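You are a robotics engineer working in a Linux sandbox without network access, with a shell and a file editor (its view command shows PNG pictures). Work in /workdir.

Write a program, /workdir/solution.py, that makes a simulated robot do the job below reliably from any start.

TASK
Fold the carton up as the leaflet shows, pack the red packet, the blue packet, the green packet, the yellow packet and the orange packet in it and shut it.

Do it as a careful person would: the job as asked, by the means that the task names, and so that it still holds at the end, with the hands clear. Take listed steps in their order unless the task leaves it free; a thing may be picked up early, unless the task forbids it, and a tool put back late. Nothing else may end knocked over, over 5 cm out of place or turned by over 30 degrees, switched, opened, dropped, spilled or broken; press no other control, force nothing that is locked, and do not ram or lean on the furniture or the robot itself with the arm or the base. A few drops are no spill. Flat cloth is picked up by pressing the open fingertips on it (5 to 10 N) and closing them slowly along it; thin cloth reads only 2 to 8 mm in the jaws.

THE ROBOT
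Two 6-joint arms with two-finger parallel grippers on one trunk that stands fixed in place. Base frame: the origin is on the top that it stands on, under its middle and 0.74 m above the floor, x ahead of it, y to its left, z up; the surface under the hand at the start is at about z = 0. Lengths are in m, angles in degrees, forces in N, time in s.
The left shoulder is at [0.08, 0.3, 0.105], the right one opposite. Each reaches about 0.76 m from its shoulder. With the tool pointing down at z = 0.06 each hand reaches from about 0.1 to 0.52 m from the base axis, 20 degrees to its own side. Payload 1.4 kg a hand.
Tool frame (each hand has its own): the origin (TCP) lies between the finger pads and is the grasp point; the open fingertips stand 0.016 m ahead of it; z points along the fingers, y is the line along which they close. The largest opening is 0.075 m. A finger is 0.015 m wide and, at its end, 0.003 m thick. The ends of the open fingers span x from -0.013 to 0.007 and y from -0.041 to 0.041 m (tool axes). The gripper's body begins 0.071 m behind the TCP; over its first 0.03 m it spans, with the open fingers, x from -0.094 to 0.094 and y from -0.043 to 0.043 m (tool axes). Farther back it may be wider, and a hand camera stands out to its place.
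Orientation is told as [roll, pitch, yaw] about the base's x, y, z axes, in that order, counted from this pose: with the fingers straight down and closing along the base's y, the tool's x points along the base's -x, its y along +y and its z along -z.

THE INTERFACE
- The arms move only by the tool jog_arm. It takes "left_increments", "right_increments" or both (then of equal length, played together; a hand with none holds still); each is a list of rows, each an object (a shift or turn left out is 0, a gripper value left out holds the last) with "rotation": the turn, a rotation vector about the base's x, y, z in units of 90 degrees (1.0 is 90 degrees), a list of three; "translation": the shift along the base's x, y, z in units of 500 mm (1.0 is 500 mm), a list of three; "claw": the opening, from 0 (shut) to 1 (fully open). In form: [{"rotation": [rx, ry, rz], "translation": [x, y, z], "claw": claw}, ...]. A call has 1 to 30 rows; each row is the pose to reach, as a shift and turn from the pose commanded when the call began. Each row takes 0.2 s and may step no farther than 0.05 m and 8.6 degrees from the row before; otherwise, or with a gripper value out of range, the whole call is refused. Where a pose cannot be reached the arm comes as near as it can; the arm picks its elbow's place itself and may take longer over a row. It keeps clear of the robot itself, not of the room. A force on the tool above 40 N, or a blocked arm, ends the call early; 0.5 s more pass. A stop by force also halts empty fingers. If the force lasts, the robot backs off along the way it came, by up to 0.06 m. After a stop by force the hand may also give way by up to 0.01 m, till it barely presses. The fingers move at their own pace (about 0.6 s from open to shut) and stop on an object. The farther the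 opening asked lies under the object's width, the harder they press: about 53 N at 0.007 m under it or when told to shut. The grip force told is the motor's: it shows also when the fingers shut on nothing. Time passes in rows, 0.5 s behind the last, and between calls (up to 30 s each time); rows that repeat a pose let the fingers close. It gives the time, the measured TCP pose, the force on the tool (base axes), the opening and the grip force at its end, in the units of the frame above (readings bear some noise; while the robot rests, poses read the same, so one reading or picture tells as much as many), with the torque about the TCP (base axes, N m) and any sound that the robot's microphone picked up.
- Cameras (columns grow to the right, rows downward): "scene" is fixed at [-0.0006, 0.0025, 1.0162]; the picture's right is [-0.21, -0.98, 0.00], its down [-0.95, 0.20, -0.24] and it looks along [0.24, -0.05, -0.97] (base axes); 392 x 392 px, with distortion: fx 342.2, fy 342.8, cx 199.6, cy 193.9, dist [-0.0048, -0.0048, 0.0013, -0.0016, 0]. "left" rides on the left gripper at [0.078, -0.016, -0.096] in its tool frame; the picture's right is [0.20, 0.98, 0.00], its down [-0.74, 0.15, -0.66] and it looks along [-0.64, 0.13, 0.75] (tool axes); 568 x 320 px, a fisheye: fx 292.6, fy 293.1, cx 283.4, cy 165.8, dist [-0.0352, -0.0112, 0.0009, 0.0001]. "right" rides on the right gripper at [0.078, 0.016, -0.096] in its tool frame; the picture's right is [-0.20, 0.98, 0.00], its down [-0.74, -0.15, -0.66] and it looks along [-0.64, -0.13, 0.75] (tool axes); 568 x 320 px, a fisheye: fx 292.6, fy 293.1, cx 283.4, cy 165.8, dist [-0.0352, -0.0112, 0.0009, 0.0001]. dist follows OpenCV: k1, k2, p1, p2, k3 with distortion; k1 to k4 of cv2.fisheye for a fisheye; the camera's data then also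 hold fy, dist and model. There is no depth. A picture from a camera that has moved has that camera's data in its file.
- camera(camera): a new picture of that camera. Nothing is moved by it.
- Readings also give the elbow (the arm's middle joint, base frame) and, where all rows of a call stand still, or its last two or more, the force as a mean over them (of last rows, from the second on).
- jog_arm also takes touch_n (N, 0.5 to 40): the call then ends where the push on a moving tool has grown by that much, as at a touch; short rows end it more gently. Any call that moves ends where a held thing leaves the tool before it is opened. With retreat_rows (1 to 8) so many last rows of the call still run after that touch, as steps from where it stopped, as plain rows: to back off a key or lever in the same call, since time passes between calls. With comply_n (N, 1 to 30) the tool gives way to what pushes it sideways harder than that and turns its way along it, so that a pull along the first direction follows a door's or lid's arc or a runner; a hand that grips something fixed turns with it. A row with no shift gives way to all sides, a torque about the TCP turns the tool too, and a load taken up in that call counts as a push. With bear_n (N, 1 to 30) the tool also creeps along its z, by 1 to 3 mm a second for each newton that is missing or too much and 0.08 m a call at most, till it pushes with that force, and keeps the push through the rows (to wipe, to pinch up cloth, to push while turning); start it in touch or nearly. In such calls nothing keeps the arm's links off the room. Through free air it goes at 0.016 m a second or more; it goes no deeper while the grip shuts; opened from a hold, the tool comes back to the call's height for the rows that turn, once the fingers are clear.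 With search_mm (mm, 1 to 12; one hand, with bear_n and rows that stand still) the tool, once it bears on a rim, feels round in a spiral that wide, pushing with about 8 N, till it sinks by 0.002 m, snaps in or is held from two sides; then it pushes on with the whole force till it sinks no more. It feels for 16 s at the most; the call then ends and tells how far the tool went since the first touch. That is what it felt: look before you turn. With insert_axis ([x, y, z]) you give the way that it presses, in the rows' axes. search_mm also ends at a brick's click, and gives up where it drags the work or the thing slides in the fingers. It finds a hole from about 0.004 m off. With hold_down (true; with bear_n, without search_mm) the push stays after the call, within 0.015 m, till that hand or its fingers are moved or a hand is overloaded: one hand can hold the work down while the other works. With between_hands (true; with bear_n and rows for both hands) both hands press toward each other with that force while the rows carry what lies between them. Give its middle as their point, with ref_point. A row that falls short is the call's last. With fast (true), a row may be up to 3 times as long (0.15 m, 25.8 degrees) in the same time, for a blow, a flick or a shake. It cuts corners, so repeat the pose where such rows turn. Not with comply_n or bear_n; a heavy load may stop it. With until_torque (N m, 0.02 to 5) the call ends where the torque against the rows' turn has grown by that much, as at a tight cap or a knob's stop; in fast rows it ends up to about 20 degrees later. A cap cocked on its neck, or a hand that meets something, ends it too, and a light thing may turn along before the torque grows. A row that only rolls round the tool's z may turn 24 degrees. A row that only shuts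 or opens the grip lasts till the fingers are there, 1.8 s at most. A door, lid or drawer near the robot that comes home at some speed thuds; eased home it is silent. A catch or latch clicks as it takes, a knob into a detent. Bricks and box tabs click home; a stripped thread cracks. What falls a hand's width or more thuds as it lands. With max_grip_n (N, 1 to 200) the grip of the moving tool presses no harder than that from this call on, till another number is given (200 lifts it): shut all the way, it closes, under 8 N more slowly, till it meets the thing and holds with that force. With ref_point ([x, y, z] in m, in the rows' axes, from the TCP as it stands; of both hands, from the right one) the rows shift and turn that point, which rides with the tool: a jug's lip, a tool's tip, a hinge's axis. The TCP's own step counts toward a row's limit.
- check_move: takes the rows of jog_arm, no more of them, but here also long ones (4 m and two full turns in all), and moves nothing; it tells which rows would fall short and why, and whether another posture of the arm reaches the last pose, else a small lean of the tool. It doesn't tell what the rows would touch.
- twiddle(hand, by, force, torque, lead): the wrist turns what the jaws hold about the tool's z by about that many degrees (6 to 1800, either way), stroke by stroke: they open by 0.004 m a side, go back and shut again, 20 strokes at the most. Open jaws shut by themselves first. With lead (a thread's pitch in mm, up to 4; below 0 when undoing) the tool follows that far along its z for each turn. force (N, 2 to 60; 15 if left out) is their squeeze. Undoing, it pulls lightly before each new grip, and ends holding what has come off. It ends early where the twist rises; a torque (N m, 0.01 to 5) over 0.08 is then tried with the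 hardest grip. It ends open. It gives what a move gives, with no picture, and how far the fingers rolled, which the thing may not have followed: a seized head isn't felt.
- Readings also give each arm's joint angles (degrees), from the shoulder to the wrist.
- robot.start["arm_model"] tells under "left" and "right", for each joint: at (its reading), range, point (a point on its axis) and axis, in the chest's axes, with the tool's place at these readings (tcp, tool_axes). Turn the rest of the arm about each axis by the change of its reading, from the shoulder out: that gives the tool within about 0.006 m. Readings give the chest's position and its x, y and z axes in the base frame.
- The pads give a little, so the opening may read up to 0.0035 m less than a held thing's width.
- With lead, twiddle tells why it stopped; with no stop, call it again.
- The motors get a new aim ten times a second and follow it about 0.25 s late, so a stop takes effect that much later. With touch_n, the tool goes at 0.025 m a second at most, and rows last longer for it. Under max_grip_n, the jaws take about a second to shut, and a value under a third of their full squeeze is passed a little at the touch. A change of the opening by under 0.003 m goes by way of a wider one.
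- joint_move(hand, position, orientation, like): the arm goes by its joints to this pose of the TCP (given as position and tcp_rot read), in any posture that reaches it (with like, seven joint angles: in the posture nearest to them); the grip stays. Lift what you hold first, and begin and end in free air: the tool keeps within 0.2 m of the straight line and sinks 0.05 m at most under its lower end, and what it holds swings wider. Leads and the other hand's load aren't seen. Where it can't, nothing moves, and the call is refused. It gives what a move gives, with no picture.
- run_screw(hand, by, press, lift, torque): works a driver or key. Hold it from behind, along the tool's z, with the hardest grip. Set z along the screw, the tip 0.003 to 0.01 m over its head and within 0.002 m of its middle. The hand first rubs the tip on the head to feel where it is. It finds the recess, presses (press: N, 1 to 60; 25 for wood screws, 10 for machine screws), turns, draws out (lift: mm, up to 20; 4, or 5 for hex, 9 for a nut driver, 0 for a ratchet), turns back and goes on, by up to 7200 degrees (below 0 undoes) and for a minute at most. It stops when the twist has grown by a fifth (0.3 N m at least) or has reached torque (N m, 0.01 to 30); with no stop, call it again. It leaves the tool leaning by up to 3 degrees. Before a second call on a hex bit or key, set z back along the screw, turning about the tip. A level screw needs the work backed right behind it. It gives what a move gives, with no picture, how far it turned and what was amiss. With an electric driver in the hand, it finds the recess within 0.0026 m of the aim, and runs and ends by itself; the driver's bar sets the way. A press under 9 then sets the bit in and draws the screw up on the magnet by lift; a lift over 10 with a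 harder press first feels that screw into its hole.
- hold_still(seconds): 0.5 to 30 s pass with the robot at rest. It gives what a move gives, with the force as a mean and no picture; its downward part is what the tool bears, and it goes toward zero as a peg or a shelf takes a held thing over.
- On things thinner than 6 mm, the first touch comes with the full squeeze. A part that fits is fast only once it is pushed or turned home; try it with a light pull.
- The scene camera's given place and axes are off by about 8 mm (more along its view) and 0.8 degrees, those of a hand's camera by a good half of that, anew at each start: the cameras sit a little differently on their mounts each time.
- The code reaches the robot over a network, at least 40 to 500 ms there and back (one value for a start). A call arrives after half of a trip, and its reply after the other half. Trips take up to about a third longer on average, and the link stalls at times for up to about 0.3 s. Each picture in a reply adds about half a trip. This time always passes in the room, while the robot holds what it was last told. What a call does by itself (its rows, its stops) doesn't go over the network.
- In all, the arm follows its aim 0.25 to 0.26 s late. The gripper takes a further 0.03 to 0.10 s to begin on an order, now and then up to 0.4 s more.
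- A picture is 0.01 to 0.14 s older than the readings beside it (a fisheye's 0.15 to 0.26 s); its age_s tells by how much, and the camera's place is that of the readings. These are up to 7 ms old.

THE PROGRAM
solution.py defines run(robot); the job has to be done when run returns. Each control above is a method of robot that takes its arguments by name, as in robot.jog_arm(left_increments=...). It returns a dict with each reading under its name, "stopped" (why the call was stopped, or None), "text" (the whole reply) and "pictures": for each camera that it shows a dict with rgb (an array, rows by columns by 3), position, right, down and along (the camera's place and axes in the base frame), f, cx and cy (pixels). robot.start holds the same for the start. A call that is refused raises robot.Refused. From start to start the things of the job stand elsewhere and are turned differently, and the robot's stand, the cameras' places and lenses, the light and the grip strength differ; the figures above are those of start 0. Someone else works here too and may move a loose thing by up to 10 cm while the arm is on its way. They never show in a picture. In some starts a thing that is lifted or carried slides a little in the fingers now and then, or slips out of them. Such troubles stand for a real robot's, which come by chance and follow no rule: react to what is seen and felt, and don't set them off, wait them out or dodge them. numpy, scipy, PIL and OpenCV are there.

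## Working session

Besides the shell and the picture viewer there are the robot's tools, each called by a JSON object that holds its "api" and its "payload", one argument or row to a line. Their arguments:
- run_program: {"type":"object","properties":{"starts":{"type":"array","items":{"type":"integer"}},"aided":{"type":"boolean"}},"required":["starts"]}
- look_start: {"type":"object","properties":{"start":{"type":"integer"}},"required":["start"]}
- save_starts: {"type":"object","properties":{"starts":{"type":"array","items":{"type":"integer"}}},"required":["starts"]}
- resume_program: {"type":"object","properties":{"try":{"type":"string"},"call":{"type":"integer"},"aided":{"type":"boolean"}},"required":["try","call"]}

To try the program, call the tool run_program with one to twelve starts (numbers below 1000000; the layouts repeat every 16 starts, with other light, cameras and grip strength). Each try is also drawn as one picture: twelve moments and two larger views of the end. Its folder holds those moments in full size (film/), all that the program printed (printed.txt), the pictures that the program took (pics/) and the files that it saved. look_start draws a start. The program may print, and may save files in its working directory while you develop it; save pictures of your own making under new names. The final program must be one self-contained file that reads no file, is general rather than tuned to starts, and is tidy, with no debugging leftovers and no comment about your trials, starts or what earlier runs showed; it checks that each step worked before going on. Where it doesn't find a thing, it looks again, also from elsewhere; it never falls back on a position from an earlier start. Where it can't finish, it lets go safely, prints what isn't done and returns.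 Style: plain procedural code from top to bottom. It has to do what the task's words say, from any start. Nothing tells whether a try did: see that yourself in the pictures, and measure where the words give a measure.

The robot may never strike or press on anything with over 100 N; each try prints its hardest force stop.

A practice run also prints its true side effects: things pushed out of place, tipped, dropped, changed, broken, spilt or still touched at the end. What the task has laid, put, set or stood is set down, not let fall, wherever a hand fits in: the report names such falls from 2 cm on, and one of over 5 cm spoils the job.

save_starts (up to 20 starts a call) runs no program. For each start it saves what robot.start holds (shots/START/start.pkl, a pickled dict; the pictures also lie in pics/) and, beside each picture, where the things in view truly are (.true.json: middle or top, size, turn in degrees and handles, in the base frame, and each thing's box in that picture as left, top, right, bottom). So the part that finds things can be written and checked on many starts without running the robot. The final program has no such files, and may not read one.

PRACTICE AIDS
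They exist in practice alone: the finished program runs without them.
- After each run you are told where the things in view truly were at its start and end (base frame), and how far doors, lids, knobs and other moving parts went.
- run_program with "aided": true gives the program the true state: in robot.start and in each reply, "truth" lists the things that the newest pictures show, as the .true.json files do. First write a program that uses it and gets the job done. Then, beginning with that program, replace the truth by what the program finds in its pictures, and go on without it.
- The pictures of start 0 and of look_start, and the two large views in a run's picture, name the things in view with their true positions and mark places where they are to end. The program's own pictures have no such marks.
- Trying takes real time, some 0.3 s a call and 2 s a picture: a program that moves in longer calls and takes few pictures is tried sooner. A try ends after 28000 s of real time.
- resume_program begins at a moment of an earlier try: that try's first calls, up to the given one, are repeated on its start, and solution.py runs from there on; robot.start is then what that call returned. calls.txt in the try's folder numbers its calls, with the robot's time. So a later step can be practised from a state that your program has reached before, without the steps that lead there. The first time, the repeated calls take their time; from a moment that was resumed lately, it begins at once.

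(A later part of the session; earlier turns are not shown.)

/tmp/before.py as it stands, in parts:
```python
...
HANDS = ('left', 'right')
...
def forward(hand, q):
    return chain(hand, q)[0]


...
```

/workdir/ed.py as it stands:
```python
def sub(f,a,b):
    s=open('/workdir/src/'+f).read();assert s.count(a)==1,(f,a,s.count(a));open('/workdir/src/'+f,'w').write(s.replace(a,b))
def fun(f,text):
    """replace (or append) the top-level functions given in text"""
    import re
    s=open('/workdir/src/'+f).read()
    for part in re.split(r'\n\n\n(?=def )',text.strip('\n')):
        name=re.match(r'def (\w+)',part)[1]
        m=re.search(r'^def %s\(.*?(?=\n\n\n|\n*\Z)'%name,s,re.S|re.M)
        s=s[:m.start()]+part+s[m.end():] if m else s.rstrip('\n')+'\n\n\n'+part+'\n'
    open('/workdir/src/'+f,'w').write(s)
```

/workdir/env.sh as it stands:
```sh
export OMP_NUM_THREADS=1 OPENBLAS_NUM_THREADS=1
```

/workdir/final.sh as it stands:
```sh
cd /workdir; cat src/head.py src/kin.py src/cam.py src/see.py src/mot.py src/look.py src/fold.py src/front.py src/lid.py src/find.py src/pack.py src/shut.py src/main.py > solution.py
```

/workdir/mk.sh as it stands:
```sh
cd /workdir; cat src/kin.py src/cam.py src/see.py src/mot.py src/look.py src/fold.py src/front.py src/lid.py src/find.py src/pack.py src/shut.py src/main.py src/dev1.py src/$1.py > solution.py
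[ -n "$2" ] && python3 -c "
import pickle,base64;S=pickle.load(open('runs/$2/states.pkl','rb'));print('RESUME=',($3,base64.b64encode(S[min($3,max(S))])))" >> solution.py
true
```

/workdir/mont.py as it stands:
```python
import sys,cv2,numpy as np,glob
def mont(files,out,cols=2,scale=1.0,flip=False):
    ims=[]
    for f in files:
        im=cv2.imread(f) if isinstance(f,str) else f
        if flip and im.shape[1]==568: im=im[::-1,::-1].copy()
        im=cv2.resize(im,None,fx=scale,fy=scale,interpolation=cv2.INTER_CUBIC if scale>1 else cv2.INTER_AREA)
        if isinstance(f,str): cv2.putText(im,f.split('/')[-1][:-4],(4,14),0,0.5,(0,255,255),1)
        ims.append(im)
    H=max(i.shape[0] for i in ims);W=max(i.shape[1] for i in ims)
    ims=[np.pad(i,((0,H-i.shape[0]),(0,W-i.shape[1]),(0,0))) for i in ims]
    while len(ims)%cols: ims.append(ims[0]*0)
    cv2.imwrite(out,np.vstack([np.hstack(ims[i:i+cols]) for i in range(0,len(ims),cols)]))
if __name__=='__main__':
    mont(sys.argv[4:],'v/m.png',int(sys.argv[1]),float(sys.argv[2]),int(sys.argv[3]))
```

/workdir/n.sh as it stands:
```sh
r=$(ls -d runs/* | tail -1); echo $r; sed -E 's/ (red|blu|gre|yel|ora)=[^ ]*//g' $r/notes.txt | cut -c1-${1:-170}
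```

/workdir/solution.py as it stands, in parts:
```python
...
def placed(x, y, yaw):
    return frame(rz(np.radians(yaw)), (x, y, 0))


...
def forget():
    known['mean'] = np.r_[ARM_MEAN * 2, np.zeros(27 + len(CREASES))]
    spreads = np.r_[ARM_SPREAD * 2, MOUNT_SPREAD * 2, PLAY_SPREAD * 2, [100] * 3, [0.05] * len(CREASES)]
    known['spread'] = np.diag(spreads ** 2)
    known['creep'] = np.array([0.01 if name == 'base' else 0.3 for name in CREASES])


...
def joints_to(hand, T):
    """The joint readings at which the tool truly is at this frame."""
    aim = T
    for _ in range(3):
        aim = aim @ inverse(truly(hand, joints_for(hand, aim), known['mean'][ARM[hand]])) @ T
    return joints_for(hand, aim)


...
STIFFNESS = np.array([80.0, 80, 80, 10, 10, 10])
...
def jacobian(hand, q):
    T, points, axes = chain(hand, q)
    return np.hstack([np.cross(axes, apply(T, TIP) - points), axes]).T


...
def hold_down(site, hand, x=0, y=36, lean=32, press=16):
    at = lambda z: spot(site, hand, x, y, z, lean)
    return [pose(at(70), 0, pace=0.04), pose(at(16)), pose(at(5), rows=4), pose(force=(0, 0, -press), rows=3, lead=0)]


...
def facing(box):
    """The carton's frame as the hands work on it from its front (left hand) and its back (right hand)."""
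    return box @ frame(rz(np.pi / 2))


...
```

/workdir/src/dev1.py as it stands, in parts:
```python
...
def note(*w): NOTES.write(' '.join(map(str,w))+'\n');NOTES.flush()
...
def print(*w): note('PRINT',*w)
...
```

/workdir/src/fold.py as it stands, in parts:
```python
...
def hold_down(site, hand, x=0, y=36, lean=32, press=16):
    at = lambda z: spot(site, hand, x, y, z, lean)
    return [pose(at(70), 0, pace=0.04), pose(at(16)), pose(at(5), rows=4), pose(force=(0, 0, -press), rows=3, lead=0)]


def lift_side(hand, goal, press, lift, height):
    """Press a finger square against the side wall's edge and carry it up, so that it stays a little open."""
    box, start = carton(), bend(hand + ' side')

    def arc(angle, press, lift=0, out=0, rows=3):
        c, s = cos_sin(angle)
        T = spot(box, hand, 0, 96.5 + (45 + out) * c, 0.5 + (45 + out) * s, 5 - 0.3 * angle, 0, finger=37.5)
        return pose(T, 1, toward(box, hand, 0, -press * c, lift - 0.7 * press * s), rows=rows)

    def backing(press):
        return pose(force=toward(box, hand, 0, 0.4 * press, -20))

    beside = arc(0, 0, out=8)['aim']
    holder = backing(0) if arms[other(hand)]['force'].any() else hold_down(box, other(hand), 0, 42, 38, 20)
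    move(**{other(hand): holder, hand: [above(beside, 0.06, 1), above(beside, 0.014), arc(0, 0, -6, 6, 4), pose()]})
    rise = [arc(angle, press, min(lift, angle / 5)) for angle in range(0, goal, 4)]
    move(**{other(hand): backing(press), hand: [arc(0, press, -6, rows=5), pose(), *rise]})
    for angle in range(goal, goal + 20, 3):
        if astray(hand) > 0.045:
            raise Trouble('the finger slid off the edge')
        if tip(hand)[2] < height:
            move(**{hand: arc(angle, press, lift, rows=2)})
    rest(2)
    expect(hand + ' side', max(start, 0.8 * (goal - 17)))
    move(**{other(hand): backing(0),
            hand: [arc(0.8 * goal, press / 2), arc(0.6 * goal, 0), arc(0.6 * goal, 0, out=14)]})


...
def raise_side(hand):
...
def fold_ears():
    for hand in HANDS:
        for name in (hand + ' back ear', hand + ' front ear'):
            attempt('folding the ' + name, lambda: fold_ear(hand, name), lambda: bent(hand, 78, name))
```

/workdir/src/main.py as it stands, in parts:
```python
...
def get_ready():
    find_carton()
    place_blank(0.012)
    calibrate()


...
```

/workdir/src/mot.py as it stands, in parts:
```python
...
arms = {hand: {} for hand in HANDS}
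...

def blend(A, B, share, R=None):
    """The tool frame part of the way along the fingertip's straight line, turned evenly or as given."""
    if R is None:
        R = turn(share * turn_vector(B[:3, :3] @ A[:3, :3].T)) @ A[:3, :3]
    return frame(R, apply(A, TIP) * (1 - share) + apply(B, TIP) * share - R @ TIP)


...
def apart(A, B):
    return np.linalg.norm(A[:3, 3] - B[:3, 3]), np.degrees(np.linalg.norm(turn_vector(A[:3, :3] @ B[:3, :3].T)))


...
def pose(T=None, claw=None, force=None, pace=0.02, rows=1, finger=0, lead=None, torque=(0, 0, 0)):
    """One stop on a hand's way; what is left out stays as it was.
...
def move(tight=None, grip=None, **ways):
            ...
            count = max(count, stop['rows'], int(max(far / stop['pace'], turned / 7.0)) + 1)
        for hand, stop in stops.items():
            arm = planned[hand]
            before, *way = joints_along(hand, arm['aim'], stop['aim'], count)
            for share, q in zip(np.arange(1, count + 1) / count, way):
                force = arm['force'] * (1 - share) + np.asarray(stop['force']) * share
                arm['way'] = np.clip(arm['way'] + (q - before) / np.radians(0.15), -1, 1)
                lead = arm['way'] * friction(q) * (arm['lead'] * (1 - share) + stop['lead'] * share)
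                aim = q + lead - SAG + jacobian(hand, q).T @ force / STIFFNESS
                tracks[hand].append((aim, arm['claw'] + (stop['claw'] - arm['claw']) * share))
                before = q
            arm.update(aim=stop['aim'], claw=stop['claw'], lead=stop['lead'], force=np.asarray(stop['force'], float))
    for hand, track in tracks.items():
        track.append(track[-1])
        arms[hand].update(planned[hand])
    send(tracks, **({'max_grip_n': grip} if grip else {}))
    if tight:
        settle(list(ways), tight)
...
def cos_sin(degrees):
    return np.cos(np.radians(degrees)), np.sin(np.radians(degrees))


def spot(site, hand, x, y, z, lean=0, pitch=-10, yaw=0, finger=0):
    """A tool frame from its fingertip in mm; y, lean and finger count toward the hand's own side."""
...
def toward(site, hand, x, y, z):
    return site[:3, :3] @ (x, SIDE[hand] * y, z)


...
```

View /workdir/runs/082_start503/film.png

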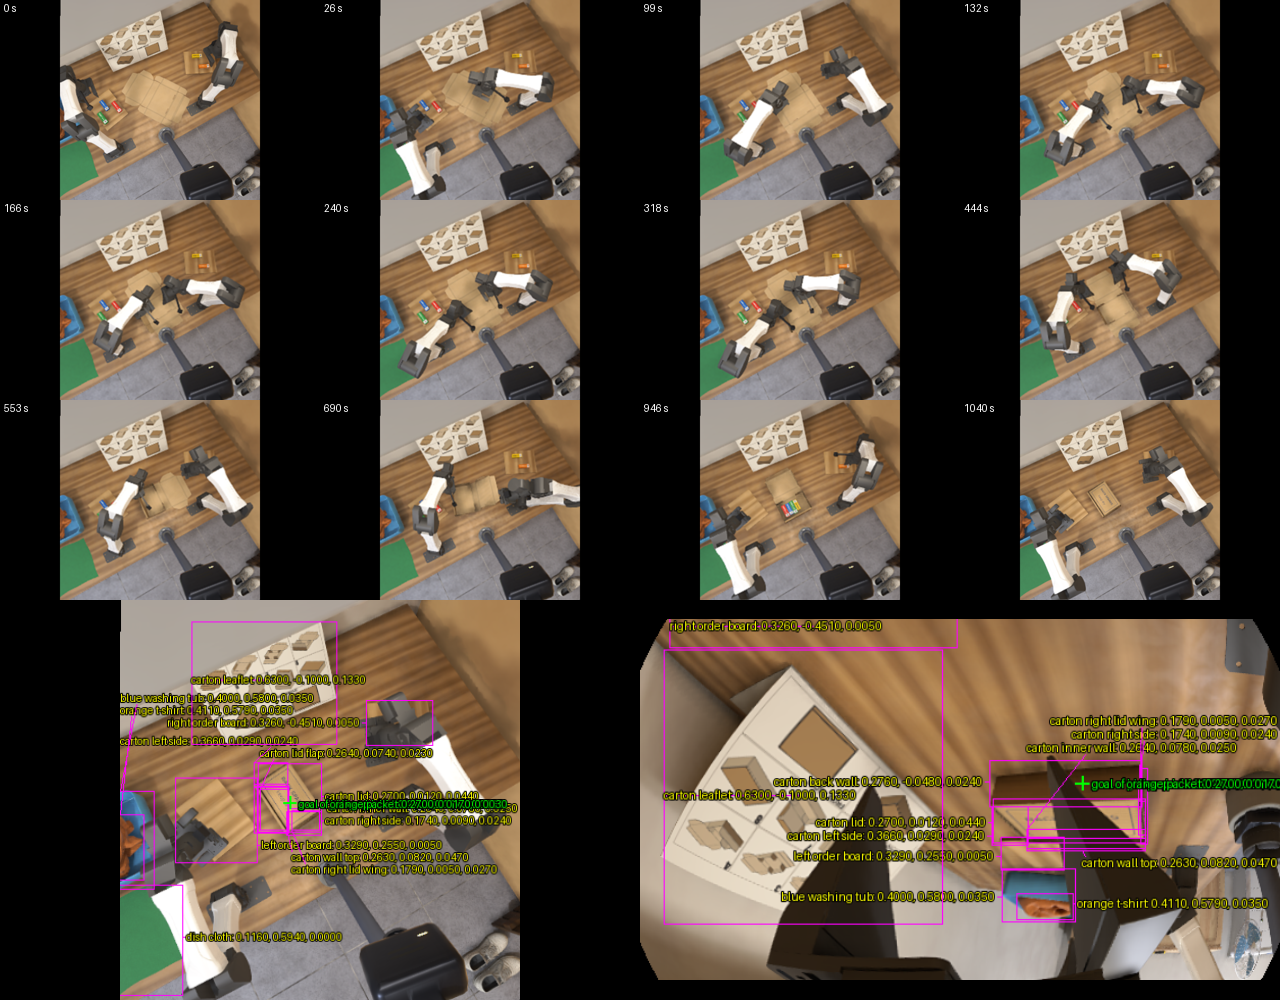

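```bash
cd /workdir && . ./env.sh && cat > t76.py <<'E'
import glob,sys,cv2,numpy as np,os
from mont import mont
out=[]
for d in sorted(glob.glob(f'runs/{sys.argv[1]}_start*/')):
    P=sorted(glob.glob(d+'pics/*.png'),key=lambda p:int(os.path.basename(p).split('_')[0]))
    n=[int(os.path.basename(p).split('_')[0]) for p in P]
    single=[p for i,p in enumerate(P) if n[i]-1 not in n and n[i]+1 not in n]
    a=cv2.imread(single[-1])[::-1,::-1][60:,:420];a=cv2.resize(a,(300,186))
    b=cv2.imread([p for p in P if 'left' in p][-1])[::-1,::-1][40:,60:512];b=cv2.resize(b,(300,186))
    cv2.putText(a,d.split('start')[1][:-1],(4,14),0,.5,(0,255,255),1);out+=[a,b]
mont(out,'v/m.png',4)
E
python3 t76.py 082; sed -n 50,100p runs/082_start503/calls.txt | tr '\n' ';'
```

```text
50 143.4 s jog_arm;51 144.8 s jog_arm;52 146.2 s jog_arm;53 147.5 s jog_arm;54 150.3 s hold_still;55 153.1 s jog_arm;56 155.9 s jog_arm;57 163.0 s jog_arm;58 165.8 s jog_arm;59 167.2 s jog_arm;60 168.6 s jog_arm;61 170.0 s jog_arm;62 171.4 s jog_arm;63 172.8 s jog_arm;64 174.2 s jog_arm;65 175.6 s jog_arm;66 178.3 s hold_still;67 181.2 s jog_arm;68 184.8 s jog_arm;69 189.0 s jog_arm;70 192.2 s jog_arm;71 196.9 s hold_still;72 200.4 s jog_arm;73 204.2 s jog_arm;74 204.5 s camera;75 204.9 s camera;76 216.2 s jog_arm;77 217.2 s joint_move;78 218.2 s joint_move;79 221.0 s jog_arm;80 223.6 s jog_arm;81 227.4 s jog_arm;82 227.7 s camera;83 228.1 s camera;84 239.4 s jog_arm;85 240.4 s joint_move;86 241.3 s joint_move;87 244.1 s jog_arm;88 246.7 s jog_arm;89 250.6 s jog_arm;90 250.8 s camera;91 251.3 s camera;92 262.6 s jog_arm;93 263.6 s joint_move;94 264.6 s joint_move;95 267.2 s jog_arm;96 269.8 s jog_arm;97 273.6 s jog_arm;98 273.9 s camera;99 274.4 s camera;100 285.3 s jog_arm;
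```

View /workdir/v/m.png

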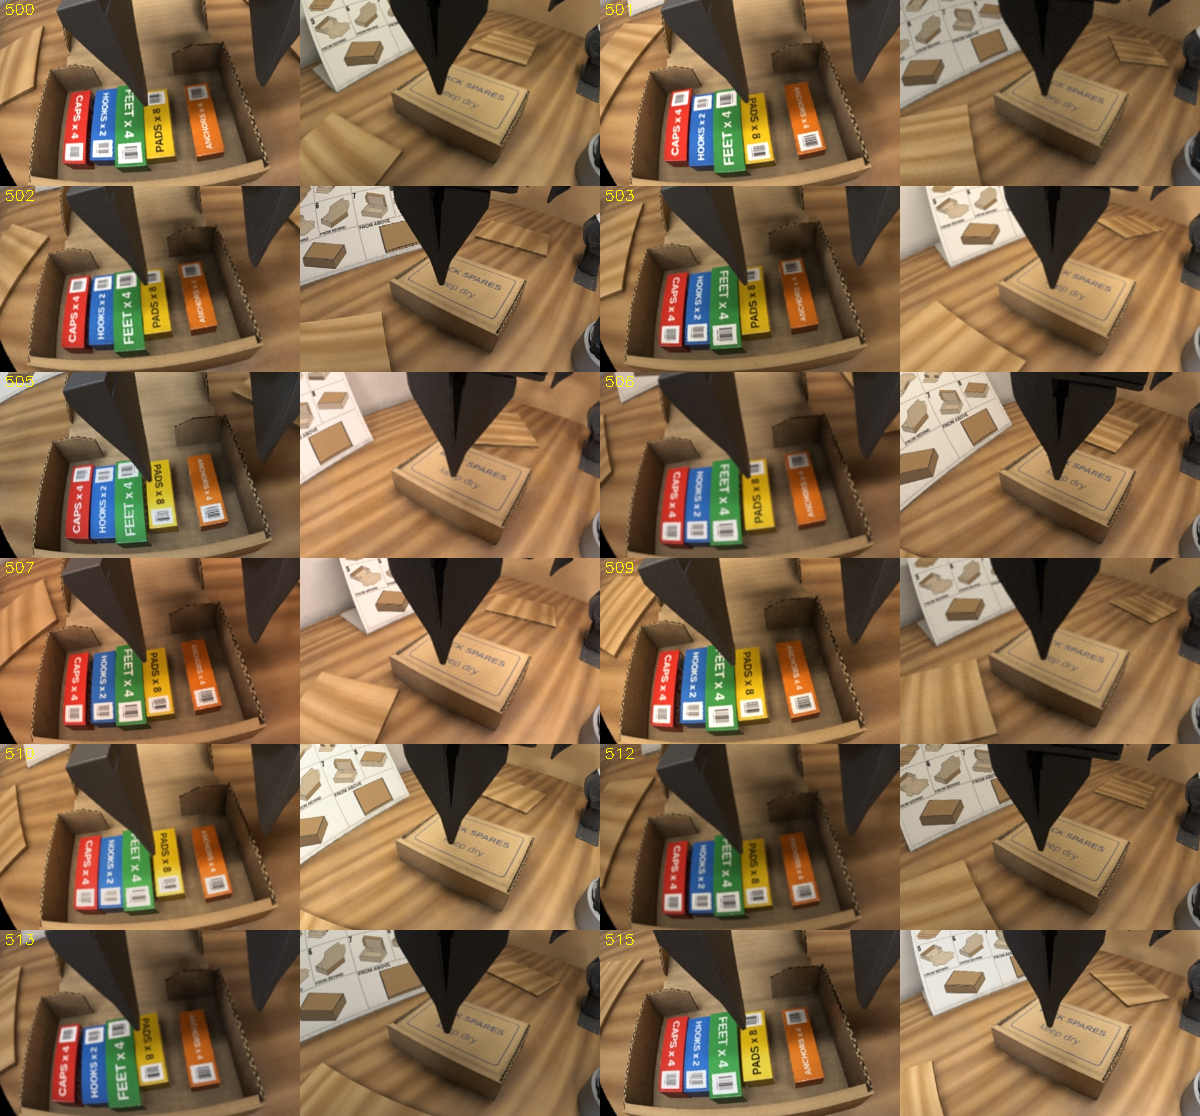

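```bash
cd /workdir && . ./env.sh && cat > src/e34.py <<'E'
_send=send
def send(tracks,*a,**k):
    try: _send(tracks,*a,**k)
    except Trouble:
        for h,t in tracks.items():
            q=t[-1][0];note('   CMD',h,I(np.degrees(q)),'read',I(np.degrees(arms[h]['read'])),I(1000*(forward(h,q)-forward(h,arms[h]['read']))[:3,3]))
        raise
    for h,t in tracks.items():
        if arms[h]['force'][2]<-12:
            q=t[-1][0];note('   cmd',h,I(np.degrees(q)),'off',I(np.degrees(q-arms[h]['read'])),I(1000*(forward(h,q)-forward(h,arms[h]['read']))[:3,3]),'%.0f mm %.1f deg'%tuple(np.array(apart(forward(h,q),forward(h,arms[h]['read'])))*(1000,1)))
def main():
    get_ready()
    for h in HANDS: raise_side(h)
    fold_ears()
E
sh mk.sh e34; grep -l 'was blocked' runs/0[5-8]*/notes.txt runs/0[5-8]*/printed.txt; grep -h 'passed its limit' runs/0[6-8]*/notes.txt runs/0[6-8]*/printed.txt | grep -v '!' | cut -c1-110
```

```text
runs/052_start9/notes.txt
runs/054_start7/notes.txt
runs/061_start12/notes.txt
runs/062_start16/notes.txt
runs/062_start20/notes.txt
runs/062_start21/notes.txt
runs/062_start27/notes.txt
runs/062_start29/notes.txt
runs/082_start503/printed.txt
PRINT folding the left back ear: stopped in row 12 (right hand): the force on the tool passed its limit at 40 
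PRINT While letting go: stopped in row 2 (right hand): the force on the tool passed its limit at 40 N (the rea
PRINT While letting go: stopped in row 3 (right hand): the force on the tool passed its limit at 41 N (the rea
PRINT raising the left side wall: stopped in row 25 (right hand): the force on the tool passed its limit at 51
PRINT raising the left side wall: stopped in row 12 (right hand): the force on the tool passed its limit at 40
folding the left back ear: stopped in row 9 (right hand): the force on the tool passed its limit at 40 N (the 
folding the right back ear: stopped in row 24 (left hand): the force on the tool passed its limit at 40 N (the
```

{"api": "run_program", "payload": {
  "starts": [503,505,507],
  "aided": true
}}

```text
start 503: the program ran to its end; ended at 450 s after 150 calls; force stops 0; side effects: none; picture: runs/083_start503/film.png
truly, at the start (base frame, m): carton middle [0.213, -0.088, 0.002], turned -56.0 degrees; red packet middle [0.311, 0.195, 0.019], turned -168.0 degrees; carton inside top [0.214, -0.087, 0.003], turned -56.0 degrees; blue packet middle [0.358, 0.261, 0.018], turned -168.0 degrees; green packet middle [0.288, 0.303, 0.019], turned -168.0 degrees; yellow packet middle [0.37, -0.449, 0.018], turned -115.0 degrees; orange packet middle [0.281, -0.452, 0.018], turned -115.0 degrees; left order board middle [0.329, 0.255, 0.005], turned 102.0 degrees; right order board middle [0.326, -0.451, 0.005], turned 155.0 degrees; carton left lid wing middle [0.299, 0.1, 0.002], turned to 0.0 degrees (shut 90.0, open 0.0); carton lid flap middle [0.423, 0.053, 0.002], turned to 0.0 degrees (shut 90.0, open 0.0); carton right front ear middle [0.203, -0.238, 0.002], turned to -0.0 degrees (shut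 90.0, open 0.0); orange t-shirt middle [0.411, 0.579, 0.035], its own corners (two of the hem, then the upper outer ends) [[0.383, 0.545, 0.006], [0.394, 0.603, 0.005], [0.379, 0.665, 0.005], [0.448, 0.531, 0.005]], the middle of its top edge [0.427, 0.635, 0.026], 20% lying open; blue washing tub middle [0.4, 0.58, 0.035], turned -90.0 degrees; carton lid middle [0.357, 0.008, 0.002], turned to -0.0 degrees (shut 90.0, open 0.0); carton left back ear middle [0.22, 0.06, 0.002], turned to 0.0 degrees (shut 90.0, open 0.0)
truly, at the end (base frame, m): carton middle [0.183, -0.022, 0.002], turned -88.0 degrees; red packet middle [0.311, 0.195, 0.019], turned -168.0 degrees; carton inside top [0.184, -0.022, 0.003], turned -88.0 degrees; blue packet middle [0.358, 0.261, 0.018], turned -168.0 degrees; green packet middle [0.288, 0.303, 0.019], turned -168.0 degrees; yellow packet middle [0.37, -0.449, 0.018], turned -115.0 degrees; orange packet middle [0.281, -0.452, 0.018], turned -115.0 degrees; carton right side middle [0.186, -0.122, 0.024], turned to 81.1 degrees (shut 90.0, open 0.0); carton right back ear middle [0.25, -0.094, 0.028], turned to 86.9 degrees (shut 90.0, open 0.0); carton right front ear middle [0.121, -0.096, 0.028], turned to 88.5 degrees (shut 90.0, open 0.0); carton back wall middle [0.272, -0.019, 0.002], turned to 0.1 degrees (shut 90.0, open 0.0); left order board middle [0.329, 0.255, 0.005], turned 102.0 degrees; carton front wall middle [0.093, -0.025, 0.002], turned to 0.1 degrees (shut 90.0, open 0.0); carton left back ear middle [0.244, 0.055, 0.028], turned to 88.2 degrees (shut 90.0, open 0.0); carton left front ear middle [0.116, 0.048, 0.028], turned to 87.6 degrees (shut 90.0, open 0.0); carton wall top middle [0.068, -0.026,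 0.002], turned to -0.0 degrees (shut 90.0, open 0.0)
truly, parts that move: carton left lid wing turns from 90 (shut) to 0 (open) degrees: 0 at the start, 0 to 0.5 on the way, 0.4 at the end; carton lid flap turns from 90 (shut) to 0 (open) degrees: 0 at the start, 0 to 0.6 on the way, 0.5 at the end; carton right front ear turns from 90 (shut) to 0 (open) degrees: -0 at the start, -34.7 to 152.5 on the way, 88.5 at the end; carton lid turns from 90 (shut) to 0 (open) degrees: -0 at the start, -0.1 to 0.1 on the way, 0 at the end; carton left back ear turns from 90 (shut) to 0 (open) degrees: 0 at the start, -36.1 to 152.2 on the way, 88.2 at the end; carton left side turns from 90 (shut) to 0 (open) degrees: 0 at the start, 0 to 148.7 on the way, 80.6 at the end; carton right side turns from 90 (shut) to 0 (open) degrees: 0 at the start, 0 to 148.3 on the way, 81.1 at the end; carton back wall turns from 90 (shut) to 0 (open) degrees: -0 at the start, -0.1 to 0.1 on the way, 0.1 at the end

start 505: the program ran to its end; ended at 342 s after 128 calls; force stops 0; side effects: none; picture: runs/083_start505/film.png
truly, at the start (base frame, m): carton middle [0.186, 0.096, 0.002], turned -120.0 degrees; red packet middle [0.124, 0.522, 0.019], turned 98.0 degrees; blue packet middle [0.187, 0.471, 0.018], turned 98.0 degrees; green packet middle [0.232, 0.538, 0.019], turned 98.0 degrees; yellow packet middle [0.326, -0.287, 0.018], turned 130.0 degrees; orange packet middle [0.361, -0.204, 0.018], turned 130.0 degrees; right order board middle [0.344, -0.246, 0.005], turned 40.0 degrees; carton left back ear middle [0.322, 0.156, 0.002], turned to 0.0 degrees (shut 90.0, open 0.0); carton leaflet middle [0.616, 0.262, 0.133], turned -82.0 degrees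; carton left side middle [0.245, 0.2, 0.002], turned to 0.0 degrees (shut 90.0, open 0.0); carton left lid wing middle [0.393, 0.104, 0.002], turned to 0.0 degrees (shut 90.0, open 0.0); carton left front ear middle [0.165, 0.245, 0.002], turned to -0.0 degrees (shut 90.0, open 0.0); carton right lid wing middle [0.286, -0.085, 0.002], turned to 0.0 degrees (shut 90.0, open 0.0); carton lid flap middle [0.406, -0.028, 0.002], turned to 0.0 degrees (shut 90.0, open 0.0); carton back wall middle [0.264, 0.052, 0.002], turned to -0.0 degrees (shut 90.0, open 0.0); carton lid middle [0.337, 0.011, 0.002], turned to -0.0 degrees (shut 90.0, open 0.0)
truly, at the end (base frame, m): carton middle [0.175, 0.019, 0.002], turned -90.0 degrees; red packet middle [0.124, 0.522, 0.019], turned 98.0 degrees; carton inside top [0.177, 0.019, 0.003], turned -90.0 degrees; blue packet middle [0.187, 0.471, 0.018], turned 98.0 degrees; green packet middle [0.232, 0.538, 0.019], turned 98.0 degrees; yellow packet middle [0.329, -0.289, 0.018], turned 128.0 degrees; orange packet middle [0.366, -0.208, 0.018], turned 129.0 degrees; carton right side middle [0.176, -0.081, 0.024], turned to 80.6 degrees (shut 90.0, open 0.0); carton right back ear middle [0.24, -0.056, 0.028], turned to 88.0 degrees (shut 90.0, open 0.0); carton right front ear middle [0.111, -0.054, 0.028], turned to 87.5 degrees (shut 90.0, open 0.0); carton back wall middle [0.265, 0.019, 0.002], turned to 0.0 degrees (shut 90.0, open 0.0); carton right lid wing middle [0.352, -0.089, 0.002], turned to 0.5 degrees (shut 90.0, open 0.0); carton front wall middle [0.086, 0.018, 0.002], turned to 0.2 degrees (shut 90.0, open 0.0); carton left back ear middle [0.239, 0.093, 0.027], turned to 88.1 degrees (shut 90.0, open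 0.0); carton wall top middle [0.06, 0.018, 0.002], turned to -0.0 degrees (shut 90.0, open 0.0); carton lid middle [0.349, 0.019, 0.002], turned to -0.0 degrees (shut 90.0, open 0.0)
truly, parts that move: carton left back ear turns from 90 (shut) to 0 (open) degrees: 0 at the start, -35.2 to 153.3 on the way, 88.1 at the end; carton left side turns from 90 (shut) to 0 (open) degrees: 0 at the start, 0 to 148.5 on the way, 81.9 at the end; carton left lid wing turns from 90 (shut) to 0 (open) degrees: 0 at the start, 0 to 0.6 on the way, 0.5 at the end; carton left front ear turns from 90 (shut) to 0 (open) degrees: -0 at the start, -35.2 to 152.1 on the way, 87.3 at the end; carton right lid wing turns from 90 (shut) to 0 (open) degrees: 0 at the start, 0 to 0.6 on the way, 0.5 at the end; carton lid flap turns from 90 (shut) to 0 (open) degrees: 0 at the start, 0 to 0.6 on the way, 0.5 at the end; carton back wall turns from 90 (shut) to 0 (open) degrees: -0 at the start, -0 to 0.1 on the way, 0 at the end; carton lid turns from 90 (shut) to 0 (open) degrees: -0 at the start, -0 to -0 on the way, -0 at the end

start 507: the program ran to its end; ended at 389 s after 148 calls; force stops 0; side effects: none; picture: runs/083_start507/film.png
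truly, at the start (base frame, m): carton middle [0.194, -0.05, 0.002], turned -86.0 degrees; red packet middle [0.275, 0.243, 0.019], turned 123.0 degrees; blue packet middle [0.354, 0.223, 0.018], turned 123.0 degrees; green packet middle [0.367, 0.304, 0.019], turned 123.0 degrees; yellow packet middle [0.346, -0.395, 0.018], turned -164.0 degrees; orange packet middle [0.286, -0.329, 0.018], turned -164.0 degrees; left order board middle [0.338, 0.248, 0.005], turned 33.0 degrees; right order board middle [0.316, -0.362, 0.005], turned 106.0 degrees; carton right lid wing middle [0.376, -0.147, 0.002], turned to 0.0 degrees (shut 90.0, open 0.0); carton right back ear middle [0.29, -0.163, 0.002], turned to 0.0 degrees (shut 90.0, open 0.0); carton left lid wing middle [0.363, 0.07, 0.002], turned to 0.0 degrees (shut 90.0, open 0.0); carton right side middle [0.201, -0.168, 0.002], turned to 0.0 degrees (shut 90.0, open 0.0); carton left back ear middle [0.275, 0.075, 0.002], turned to 0.0 degrees (shut 90.0, open 0.0); carton leaflet middle [0.64, -0.144, 0.133], turned -87.0 degrees; carton lid middle [0.367, -0.039, 0.002], turned to -0.0 degrees (shut 90.0, open 0.0); carton lid flap middle [0.446, -0.034, 0.002], turned to 0.0 degrees (shut 90.0, open 0.0)
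truly, at the end (base frame, m): carton middle [0.181, -0.022, 0.002], turned -88.0 degrees; red packet middle [0.275, 0.243, 0.019], turned 123.0 degrees; carton inside top [0.183, -0.022, 0.003], turned -88.0 degrees; blue packet middle [0.354, 0.223, 0.018], turned 123.0 degrees; green packet middle [0.367, 0.304, 0.019], turned 123.0 degrees; yellow packet middle [0.346, -0.395, 0.018], turned -164.0 degrees; orange packet middle [0.286, -0.329, 0.018], turned -164.0 degrees; carton right back ear middle [0.248, -0.095, 0.028], turned to 87.6 degrees (shut 90.0, open 0.0); carton right side middle [0.185, -0.122, 0.024], turned to 80.5 degrees (shut 90.0, open 0.0); carton right front ear middle [0.12, -0.096, 0.028], turned to 88.4 degrees (shut 90.0, open 0.0); carton back wall middle [0.27, -0.019, 0.002], turned to 0.0 degrees (shut 90.0, open 0.0); carton front wall middle [0.092, -0.025, 0.002], turned to 0.2 degrees (shut 90.0, open 0.0); carton left back ear middle [0.243, 0.055, 0.028], turned to 87.5 degrees (shut 90.0, open 0.0); left order board middle [0.338, 0.248, 0.005], turned 33.0 degrees; carton left front ear middle [0.114, 0.048, 0.029], turned to 86.8 degrees (shut 90.0, open 0.0); carton wall top middle [0.066, -0.026, 0.002], turned to -0.0 degrees (shut 90.0, open 0.0)
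truly, parts that move: carton right lid wing turns from 90 (shut) to 0 (open) degrees: 0 at the start, 0 to 0.2 on the way, 0.2 at the end; carton right back ear turns from 90 (shut) to 0 (open) degrees: 0 at the start, -32.2 to 152.1 on the way, 87.6 at the end; carton left lid wing turns from 90 (shut) to 0 (open) degrees: 0 at the start, 0 to 0.2 on the way, 0.2 at the end; carton right side turns from 90 (shut) to 0 (open) degrees: 0 at the start, 0 to 147.7 on the way, 80.5 at the end; carton left back ear turns from 90 (shut) to 0 (open) degrees: 0 at the start, -27.9 to 152.2 on the way, 87.5 at the end; carton lid turns from 90 (shut) to 0 (open) degrees: -0 at the start, -0 to -0 on the way, 0 at the end; carton lid flap turns from 90 (shut) to 0 (open) degrees: 0 at the start, 0 to 0 on the way, 0 at the end; carton left side turns from 90 (shut) to 0 (open) degrees: 0 at the start, 0 to 146.7 on the way, 80 at the end
```

```bash
cd /workdir && grep -vE '^[0-9]+ LOOK' runs/083_start503/notes.txt | sed -E 's/(red|blu|gre|yel|ora)=[^ ]* //g' | awk '/^7[2-9]|^   ! 7/{p=1} p' | head -42 | cut -c1-170; echo; grep -h ' cmd ' runs/083_start50[57]/notes.txt | awk '{print $2,$7,$9}' | sort -k3 -n | tail -8;  grep -B4 'slid off' runs/083_start507/notes.txt | grep -v cmd | cut -c1-170
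```

```text
   ! 74 jog_arm stopped in row 28 (left hand): the arm was blocked
   CMD left -56,-7,67,17,-2,-67 read -55,-11,62,0,-8,-70 -45,95,-73
   CMD right 40,-6,48,44,5,37 read 40,-8,47,46,5,37 -2,-1,-14
76 lift_side LS=78 | l -2,43,6 e0,0,0 f-1,0,2 w0/44 | r -10,-114,5 e0,0,0 f0,-1,2 w75/0
PRINT raising the right side wall: stopped in row 28 (left hand): the arm was blocked; the commanded pose is now the measured one
77 let_go box=184,-35,2,4,0 LS=75 | l -2,40,89 e0,-2,4 f1,0,-2 w15/0
78 let_go | r -9,-115,85 e0,0,0 f1,1,-2 w75/0
   ! 82 jog_arm stopped in row 29 (left hand): the arm was blocked
   CMD left -55,-7,67,16,-2,-66 read -55,-11,62,0,-9,-69 -44,94,-73
   CMD right 41,-6,48,44,5,38 read 40,-7,46,46,5,37 -4,-2,-13
84 lift_side RW=0 | l -3,44,6 e0,0,0 f0,1,2 w0/45 | r -7,-112,4 e0,0,0 f0,-1,1 w75/0
PRINT raising the right side wall: stopped in row 29 (left hand): the arm was blocked; the commanded pose is now the measured one
85 let_go box=184,-34,2,4,0 LF=-15 LS=73 | l -3,41,89 e0,-2,4 f0,0,-2 w15/0
86 let_go | r -5,-112,87 e3,1,2 f1,0,-2 w75/0
   cmd left -55,-7,67,16,-2,-66 off 0,4,4,15,6,3 -40,88,-64 116 mm 23.8 deg
90 lift_side box=185,-35,2,4,0 | l -6,51,-3 e-3,8,-8 f-2,-2,16 w0/45 | r -9,-112,4 e-4,-3,0 f0,-1,11 w75/0
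   cmd left -56,-7,65,9,-5,-68 off 0,3,3,8,3,2 -24,50,-49 74 mm 14.5 deg
91 lift_side box=185,-34,2,4,0 RS=12 | l -6,47,0 e-2,4,-5 f0,8,20 w0/45 | r -4,-97,10 e1,4,-5 f-3,-21,-2 w75/0
92 lift_side RS=17 | r -4,-96,13 e1,4,-4 f-2,-20,-1 w75/0
93 lift_side RS=20 | r -4,-95,15 e1,4,-4 f-4,-19,0 w75/0
94 lift_side RS=22 | r -4,-94,16 e1,4,-5 f-3,-18,0 w75/1
95 rest RS=23
   cmd left -55,-7,67,16,-2,-66 off 0,4,4,15,6,3 -39,87,-64 115 mm 23.5 deg
96 lift_side box=185,-33,2,4,0 RS=9 | l -7,50,-3 e-4,8,-8 f1,0,18 w0/44 | r -8,-116,16 e-3,0,1 f3,3,1 w75/0
   cmd left -55,-7,67,16,-2,-66 off 0,4,4,15,6,3 -39,87,-64 115 mm 23.5 deg
97 lift_side | l -7,50,-3 e-4,8,-8 f1,0,17 w0/44 | r -9,-115,3 e-4,-4,0 f0,-2,12 w75/0
   cmd left -56,-7,66,12,-4,-67 off 0,4,4,10,4,2 -30,63,-55 89 mm 17.8 deg
99 lift_side RS=49 | l -6,47,-1 e-2,6,-6 f0,4,18 w0/44 | r -6,-86,25 e-1,8,0 f-3,-12,2 w75/1
100 lift_side RS=51 | r -6,-85,25 e-1,8,0 f-3,-11,1 w75/0
101 lift_side RS=54 | r -6,-83,26 e-1,9,0 f-4,-11,2 w75/0
102 lift_side RS=57 | r -6,-82,27 e-1,9,-1 f-3,-9,1 w75/0
103 rest RS=58
   cmd left -55,-7,67,16,-2,-66 off 0,4,4,15,6,3 -40,86,-64 114 mm 23.6 deg
104 lift_side RS=31 | l -6,50,-3 e-3,9,-8 f0,-2,17 w0/45 | r -7,-114,24 e-2,-1,0 f3,3,0 w75/0
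105 fold_side | r -6,-107,28 e0,0,0 f2,-1,1 w75/0
106 fold_side RS=98 | r -2,-64,63 e3,2,1 f-1,-5,-2 w75/0
107 fold_side box=185,-33,1,4,0 RB=-21 RF=-21 RS=145 | r -4,-39,47 e1,-2,1 f0,-9,15 w75/0
108 rest RB=-35 RF=-35 RS=148
109 fold_side box=185,-33,2,4,0 RB=-15 RF=-15 RS=86 | l -1,36,71 e3,-5,6 f1,1,-1 w0/44 | r -6,-59,88 e-1,0,0 f-1,2,-2 w75/0
   cmd right 44,-17,64,24,11,45 off 0,2,3,6,-6,-2 -21,-44,-38 62 mm 12.9 deg
113 fold_ear | l 95,106,22 e-1,1,-2 f0,1,2 w45/0 | r -8,-45,4 e-4,-3,-1 f0,2,12 w0/45
115 fold_ear LB=152 LS=84 | l 28,81,26 e1,-3,1 f-2,2,-2 w4/1

left 104 21.5
left 104 21.6
left 105 21.6
left 104 21.7
right 106 21.7
right 106 21.7
right 106 21.8
right 107 22.1
67 lift_side RS=12 | l -5,47,1 e-3,4,-4 f-1,9,19 w0/46 | r -3,-94,11 e1,7,-4 f-3,-20,-2 w75/0
68 lift_side RS=15 | r -3,-93,12 e1,7,-5 f-3,-19,-3 w75/0
69 lift_side RS=0 | r 30,-8,41 e33,91,22 f-1,-2,1 w75/0
PRINT raising the right side wall: the finger slid off the edge
--
76 lift_side RS=13 | l -6,48,1 e-4,5,-4 f0,9,20 w0/43 | r -1,-94,11 e0,7,-4 f-2,-21,-2 w75/0
77 lift_side RS=16 | r -1,-93,12 e0,6,-5 f-2,-20,-2 w75/0
78 lift_side box=184,-35,2,1,0 RS=19 | r -2,-92,14 e0,6,-5 f-2,-18,-1 w75/0
79 lift_side RS=3 | r 29,-9,37 e31,88,17 f0,-2,-1 w75/0
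PRINT raising the right side wall: the finger slid off the edge
```

```bash
cd /workdir && . ./env.sh && grep -h 'PRINT.*was blocked' runs/06*/notes.txt | cut -c1-70 | sort | uniq -c; for f in runs/07[29]*/notes.txt runs/081*/notes.txt runs/073*/printed.txt runs/082*/printed.txt; do l=$(grep -c 'left side.*slid off' $f); r=$(grep -c 'right side.*slid off' $f); [ $((l+r)) -gt 0 ] && echo -n "$(dirname $f|sed 's/runs.//') $l/$r; "; done; echo; sh final.sh; python3 - <<'E'
from solution import *
forget()
def off(hand,stops):
    T=stops[2]['aim'];F=stops[3]['force'];q=joints_to(hand,T);a=q+jacobian(hand,q).T@F/STIFFNESS
    d,t=apart(forward(hand,q),forward(hand,a));return '%.0f mm %.1f deg'%(d*1000,t)
for y in (-.04,0,.04):
    b=placed(.18,y,0)
    print(y,'lift',[off(h,hold_down(b,h,0,42,38,20)) for h in HANDS],[off(h,hold_down(b,h,0,42,38,16)) for h in HANDS],'ear',[off(h,hold_down(b,h,0,42,30,14)) for h in HANDS])
for dx,dy,yaw in ((0,0,0),(.02,.02,8),(-.02,.02,-8),(.02,-.02,-8),(-.02,-.02,8)):
    s=facing(placed(.23+dx,-.01+dy,-90+yaw));print([off('right',hold_down(s,'right',-15,48,42,p)) for p in (20,24)])
E
```

```text
      1 PRINT locking the front wall: stopped in row 4 (right hand): the arm w
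     11 PRINT raising the left side wall: stopped in row 3 (left hand): the ar
      2 PRINT raising the right side wall: stopped in row 3 (right hand): the 
072_start100 1/0; 072_start114 2/0; 073_start222 3/0; 082_start502 1/1; 082_start507 1/2; 082_start512 0/1; 
-0.04 lift ['123 mm 25.2 deg', '100 mm 21.3 deg'] ['99 mm 20.2 deg', '80 mm 17.0 deg'] ear ['78 mm 15.9 deg', '66 mm 13.9 deg']
0 lift ['113 mm 23.5 deg', '113 mm 23.5 deg'] ['90 mm 18.8 deg', '90 mm 18.8 deg'] ear ['73 mm 15.0 deg', '73 mm 15.0 deg']
0.04 lift ['100 mm 21.3 deg', '123 mm 25.2 deg'] ['80 mm 17.0 deg', '99 mm 20.2 deg'] ear ['66 mm 13.9 deg', '78 mm 15.9 deg']
['102 mm 21.9 deg', '123 mm 26.4 deg']
['93 mm 20.1 deg', '111 mm 24.2 deg']
['129 mm 26.7 deg', '155 mm 32.0 deg']
['107 mm 22.9 deg', '129 mm 27.5 deg']
['84 mm 18.8 deg', '101 mm 22.6 deg']
```

```bash
cd /workdir && . ./env.sh && python3 - <<'E'
from ed import *
sub('mot.py','''def blend(A, B''','''def strain(hand, q, force):
    """How far the aims have to lie beyond the joints to give this force, but not so far that the arm seems blocked."""
    beyond = jacobian(hand, q).T @ force / STIFFNESS
    return beyond / max(1, apart(forward(hand, q), forward(hand, q + beyond))[0] / 0.112)


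def blend(A, B''')
sub('mot.py',"jacobian(hand, q).T @ force / STIFFNESS\n                tracks","strain(hand, q, force)\n                tracks")
E
sh final.sh; grep -n 'strain' solution.py; awk 'length>120' solution.py; python3 - <<'E'
from solution import *
forget()
for y in (-.04,0,.04):
  b=placed(.18,y,0);o=[]
  for hand in HANDS:
    for angle,lift in ((0,-6),(12,2.4),(30,2.5)):
        c,s=cos_sin(angle);T=spot(b,hand,0,96.5+45*c,.5+45*s,5-.3*angle,0,finger=37.5)
        F=np.r_[toward(b,hand,0,-19*c,lift-.7*19*s),0,0,0];q=joints_to(hand,T)
        o.append('%.0f/%.0f'%tuple(1000*apart(forward(hand,q),forward(hand,q+d))[0] for d in (jacobian(hand,q).T@F/STIFFNESS,strain(hand,q,F))))
  print(y,o)
E
cp solution.py old/solution_084.py; cp -r src old/src_084
```

```text
494:def strain(hand, q, force):
621:                aim = q + lead - SAG + strain(hand, q, force)
-0.04 ['121/112', '129/112', '113/112', '103/103', '111/111', '102/102']
0 ['113/112', '121/112', '109/109', '113/112', '121/112', '109/109']
0.04 ['103/103', '111/111', '102/102', '121/112', '129/112', '113/112']
```

```bash
cd /workdir && . ./env.sh && rm -r old/src_084 && cp old/src_082/mot.py src/mot.py && python3 - <<'E'
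from ed import *
sub('fold.py','''    at = lambda z: spot(site, hand, x, y, z, lean)
    return [pose(at(70), 0''','''    """Press the shut fingers on the base, but not so hard that the arm gives way far enough to seem blocked."""
    at = lambda z: spot(site, hand, x, y, z, lean)
    J = jacobian(hand, joints_to(hand, at(5)))[:3]
    press = min(press, 0.12 / np.linalg.norm(J / STIFFNESS @ J[2]))
    return [pose(at(70), 0''')
sub('fold.py',"0.4 * press, -20))","0.4 * press, -20 if press else -16))")
sub('fold.py',"0, 42, 38, 20)","0, 42, 38)")
E
sh final.sh; awk 'length>120' solution.py; diff solution.py old/solution_082.py | grep -c '^<'; python3 - <<'E'
from solution import *
forget()
def off(hand,stops):
    T=stops[2]['aim'];F=stops[3]['force'];q=joints_to(hand,T);a=q+jacobian(hand,q).T@F/STIFFNESS
    d,t=apart(forward(hand,q),forward(hand,a));return '%.1f N %.0f mm %.1f deg'%(F[2],d*1000,t)
for dx,dy,yaw in ((0,0,0),(.007,.01,-2),(-.02,.02,-8)):
    s=facing(placed(.23+dx,-.01+dy,-90+yaw));print([off('right',hold_down(s,'right',-15,48,42,p)) for p in (20,24)])
E
cp solution.py old/solution_084.py; cp -r src old/src_084
```

```text
5
['-20.0 N 102 mm 21.9 deg', '-22.3 N 114 mm 24.5 deg']
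['-20.0 N 109 mm 23.0 deg', '-21.0 N 114 mm 24.1 deg']
['-17.4 N 113 mm 23.1 deg', '-17.4 N 113 mm 23.1 deg']
```

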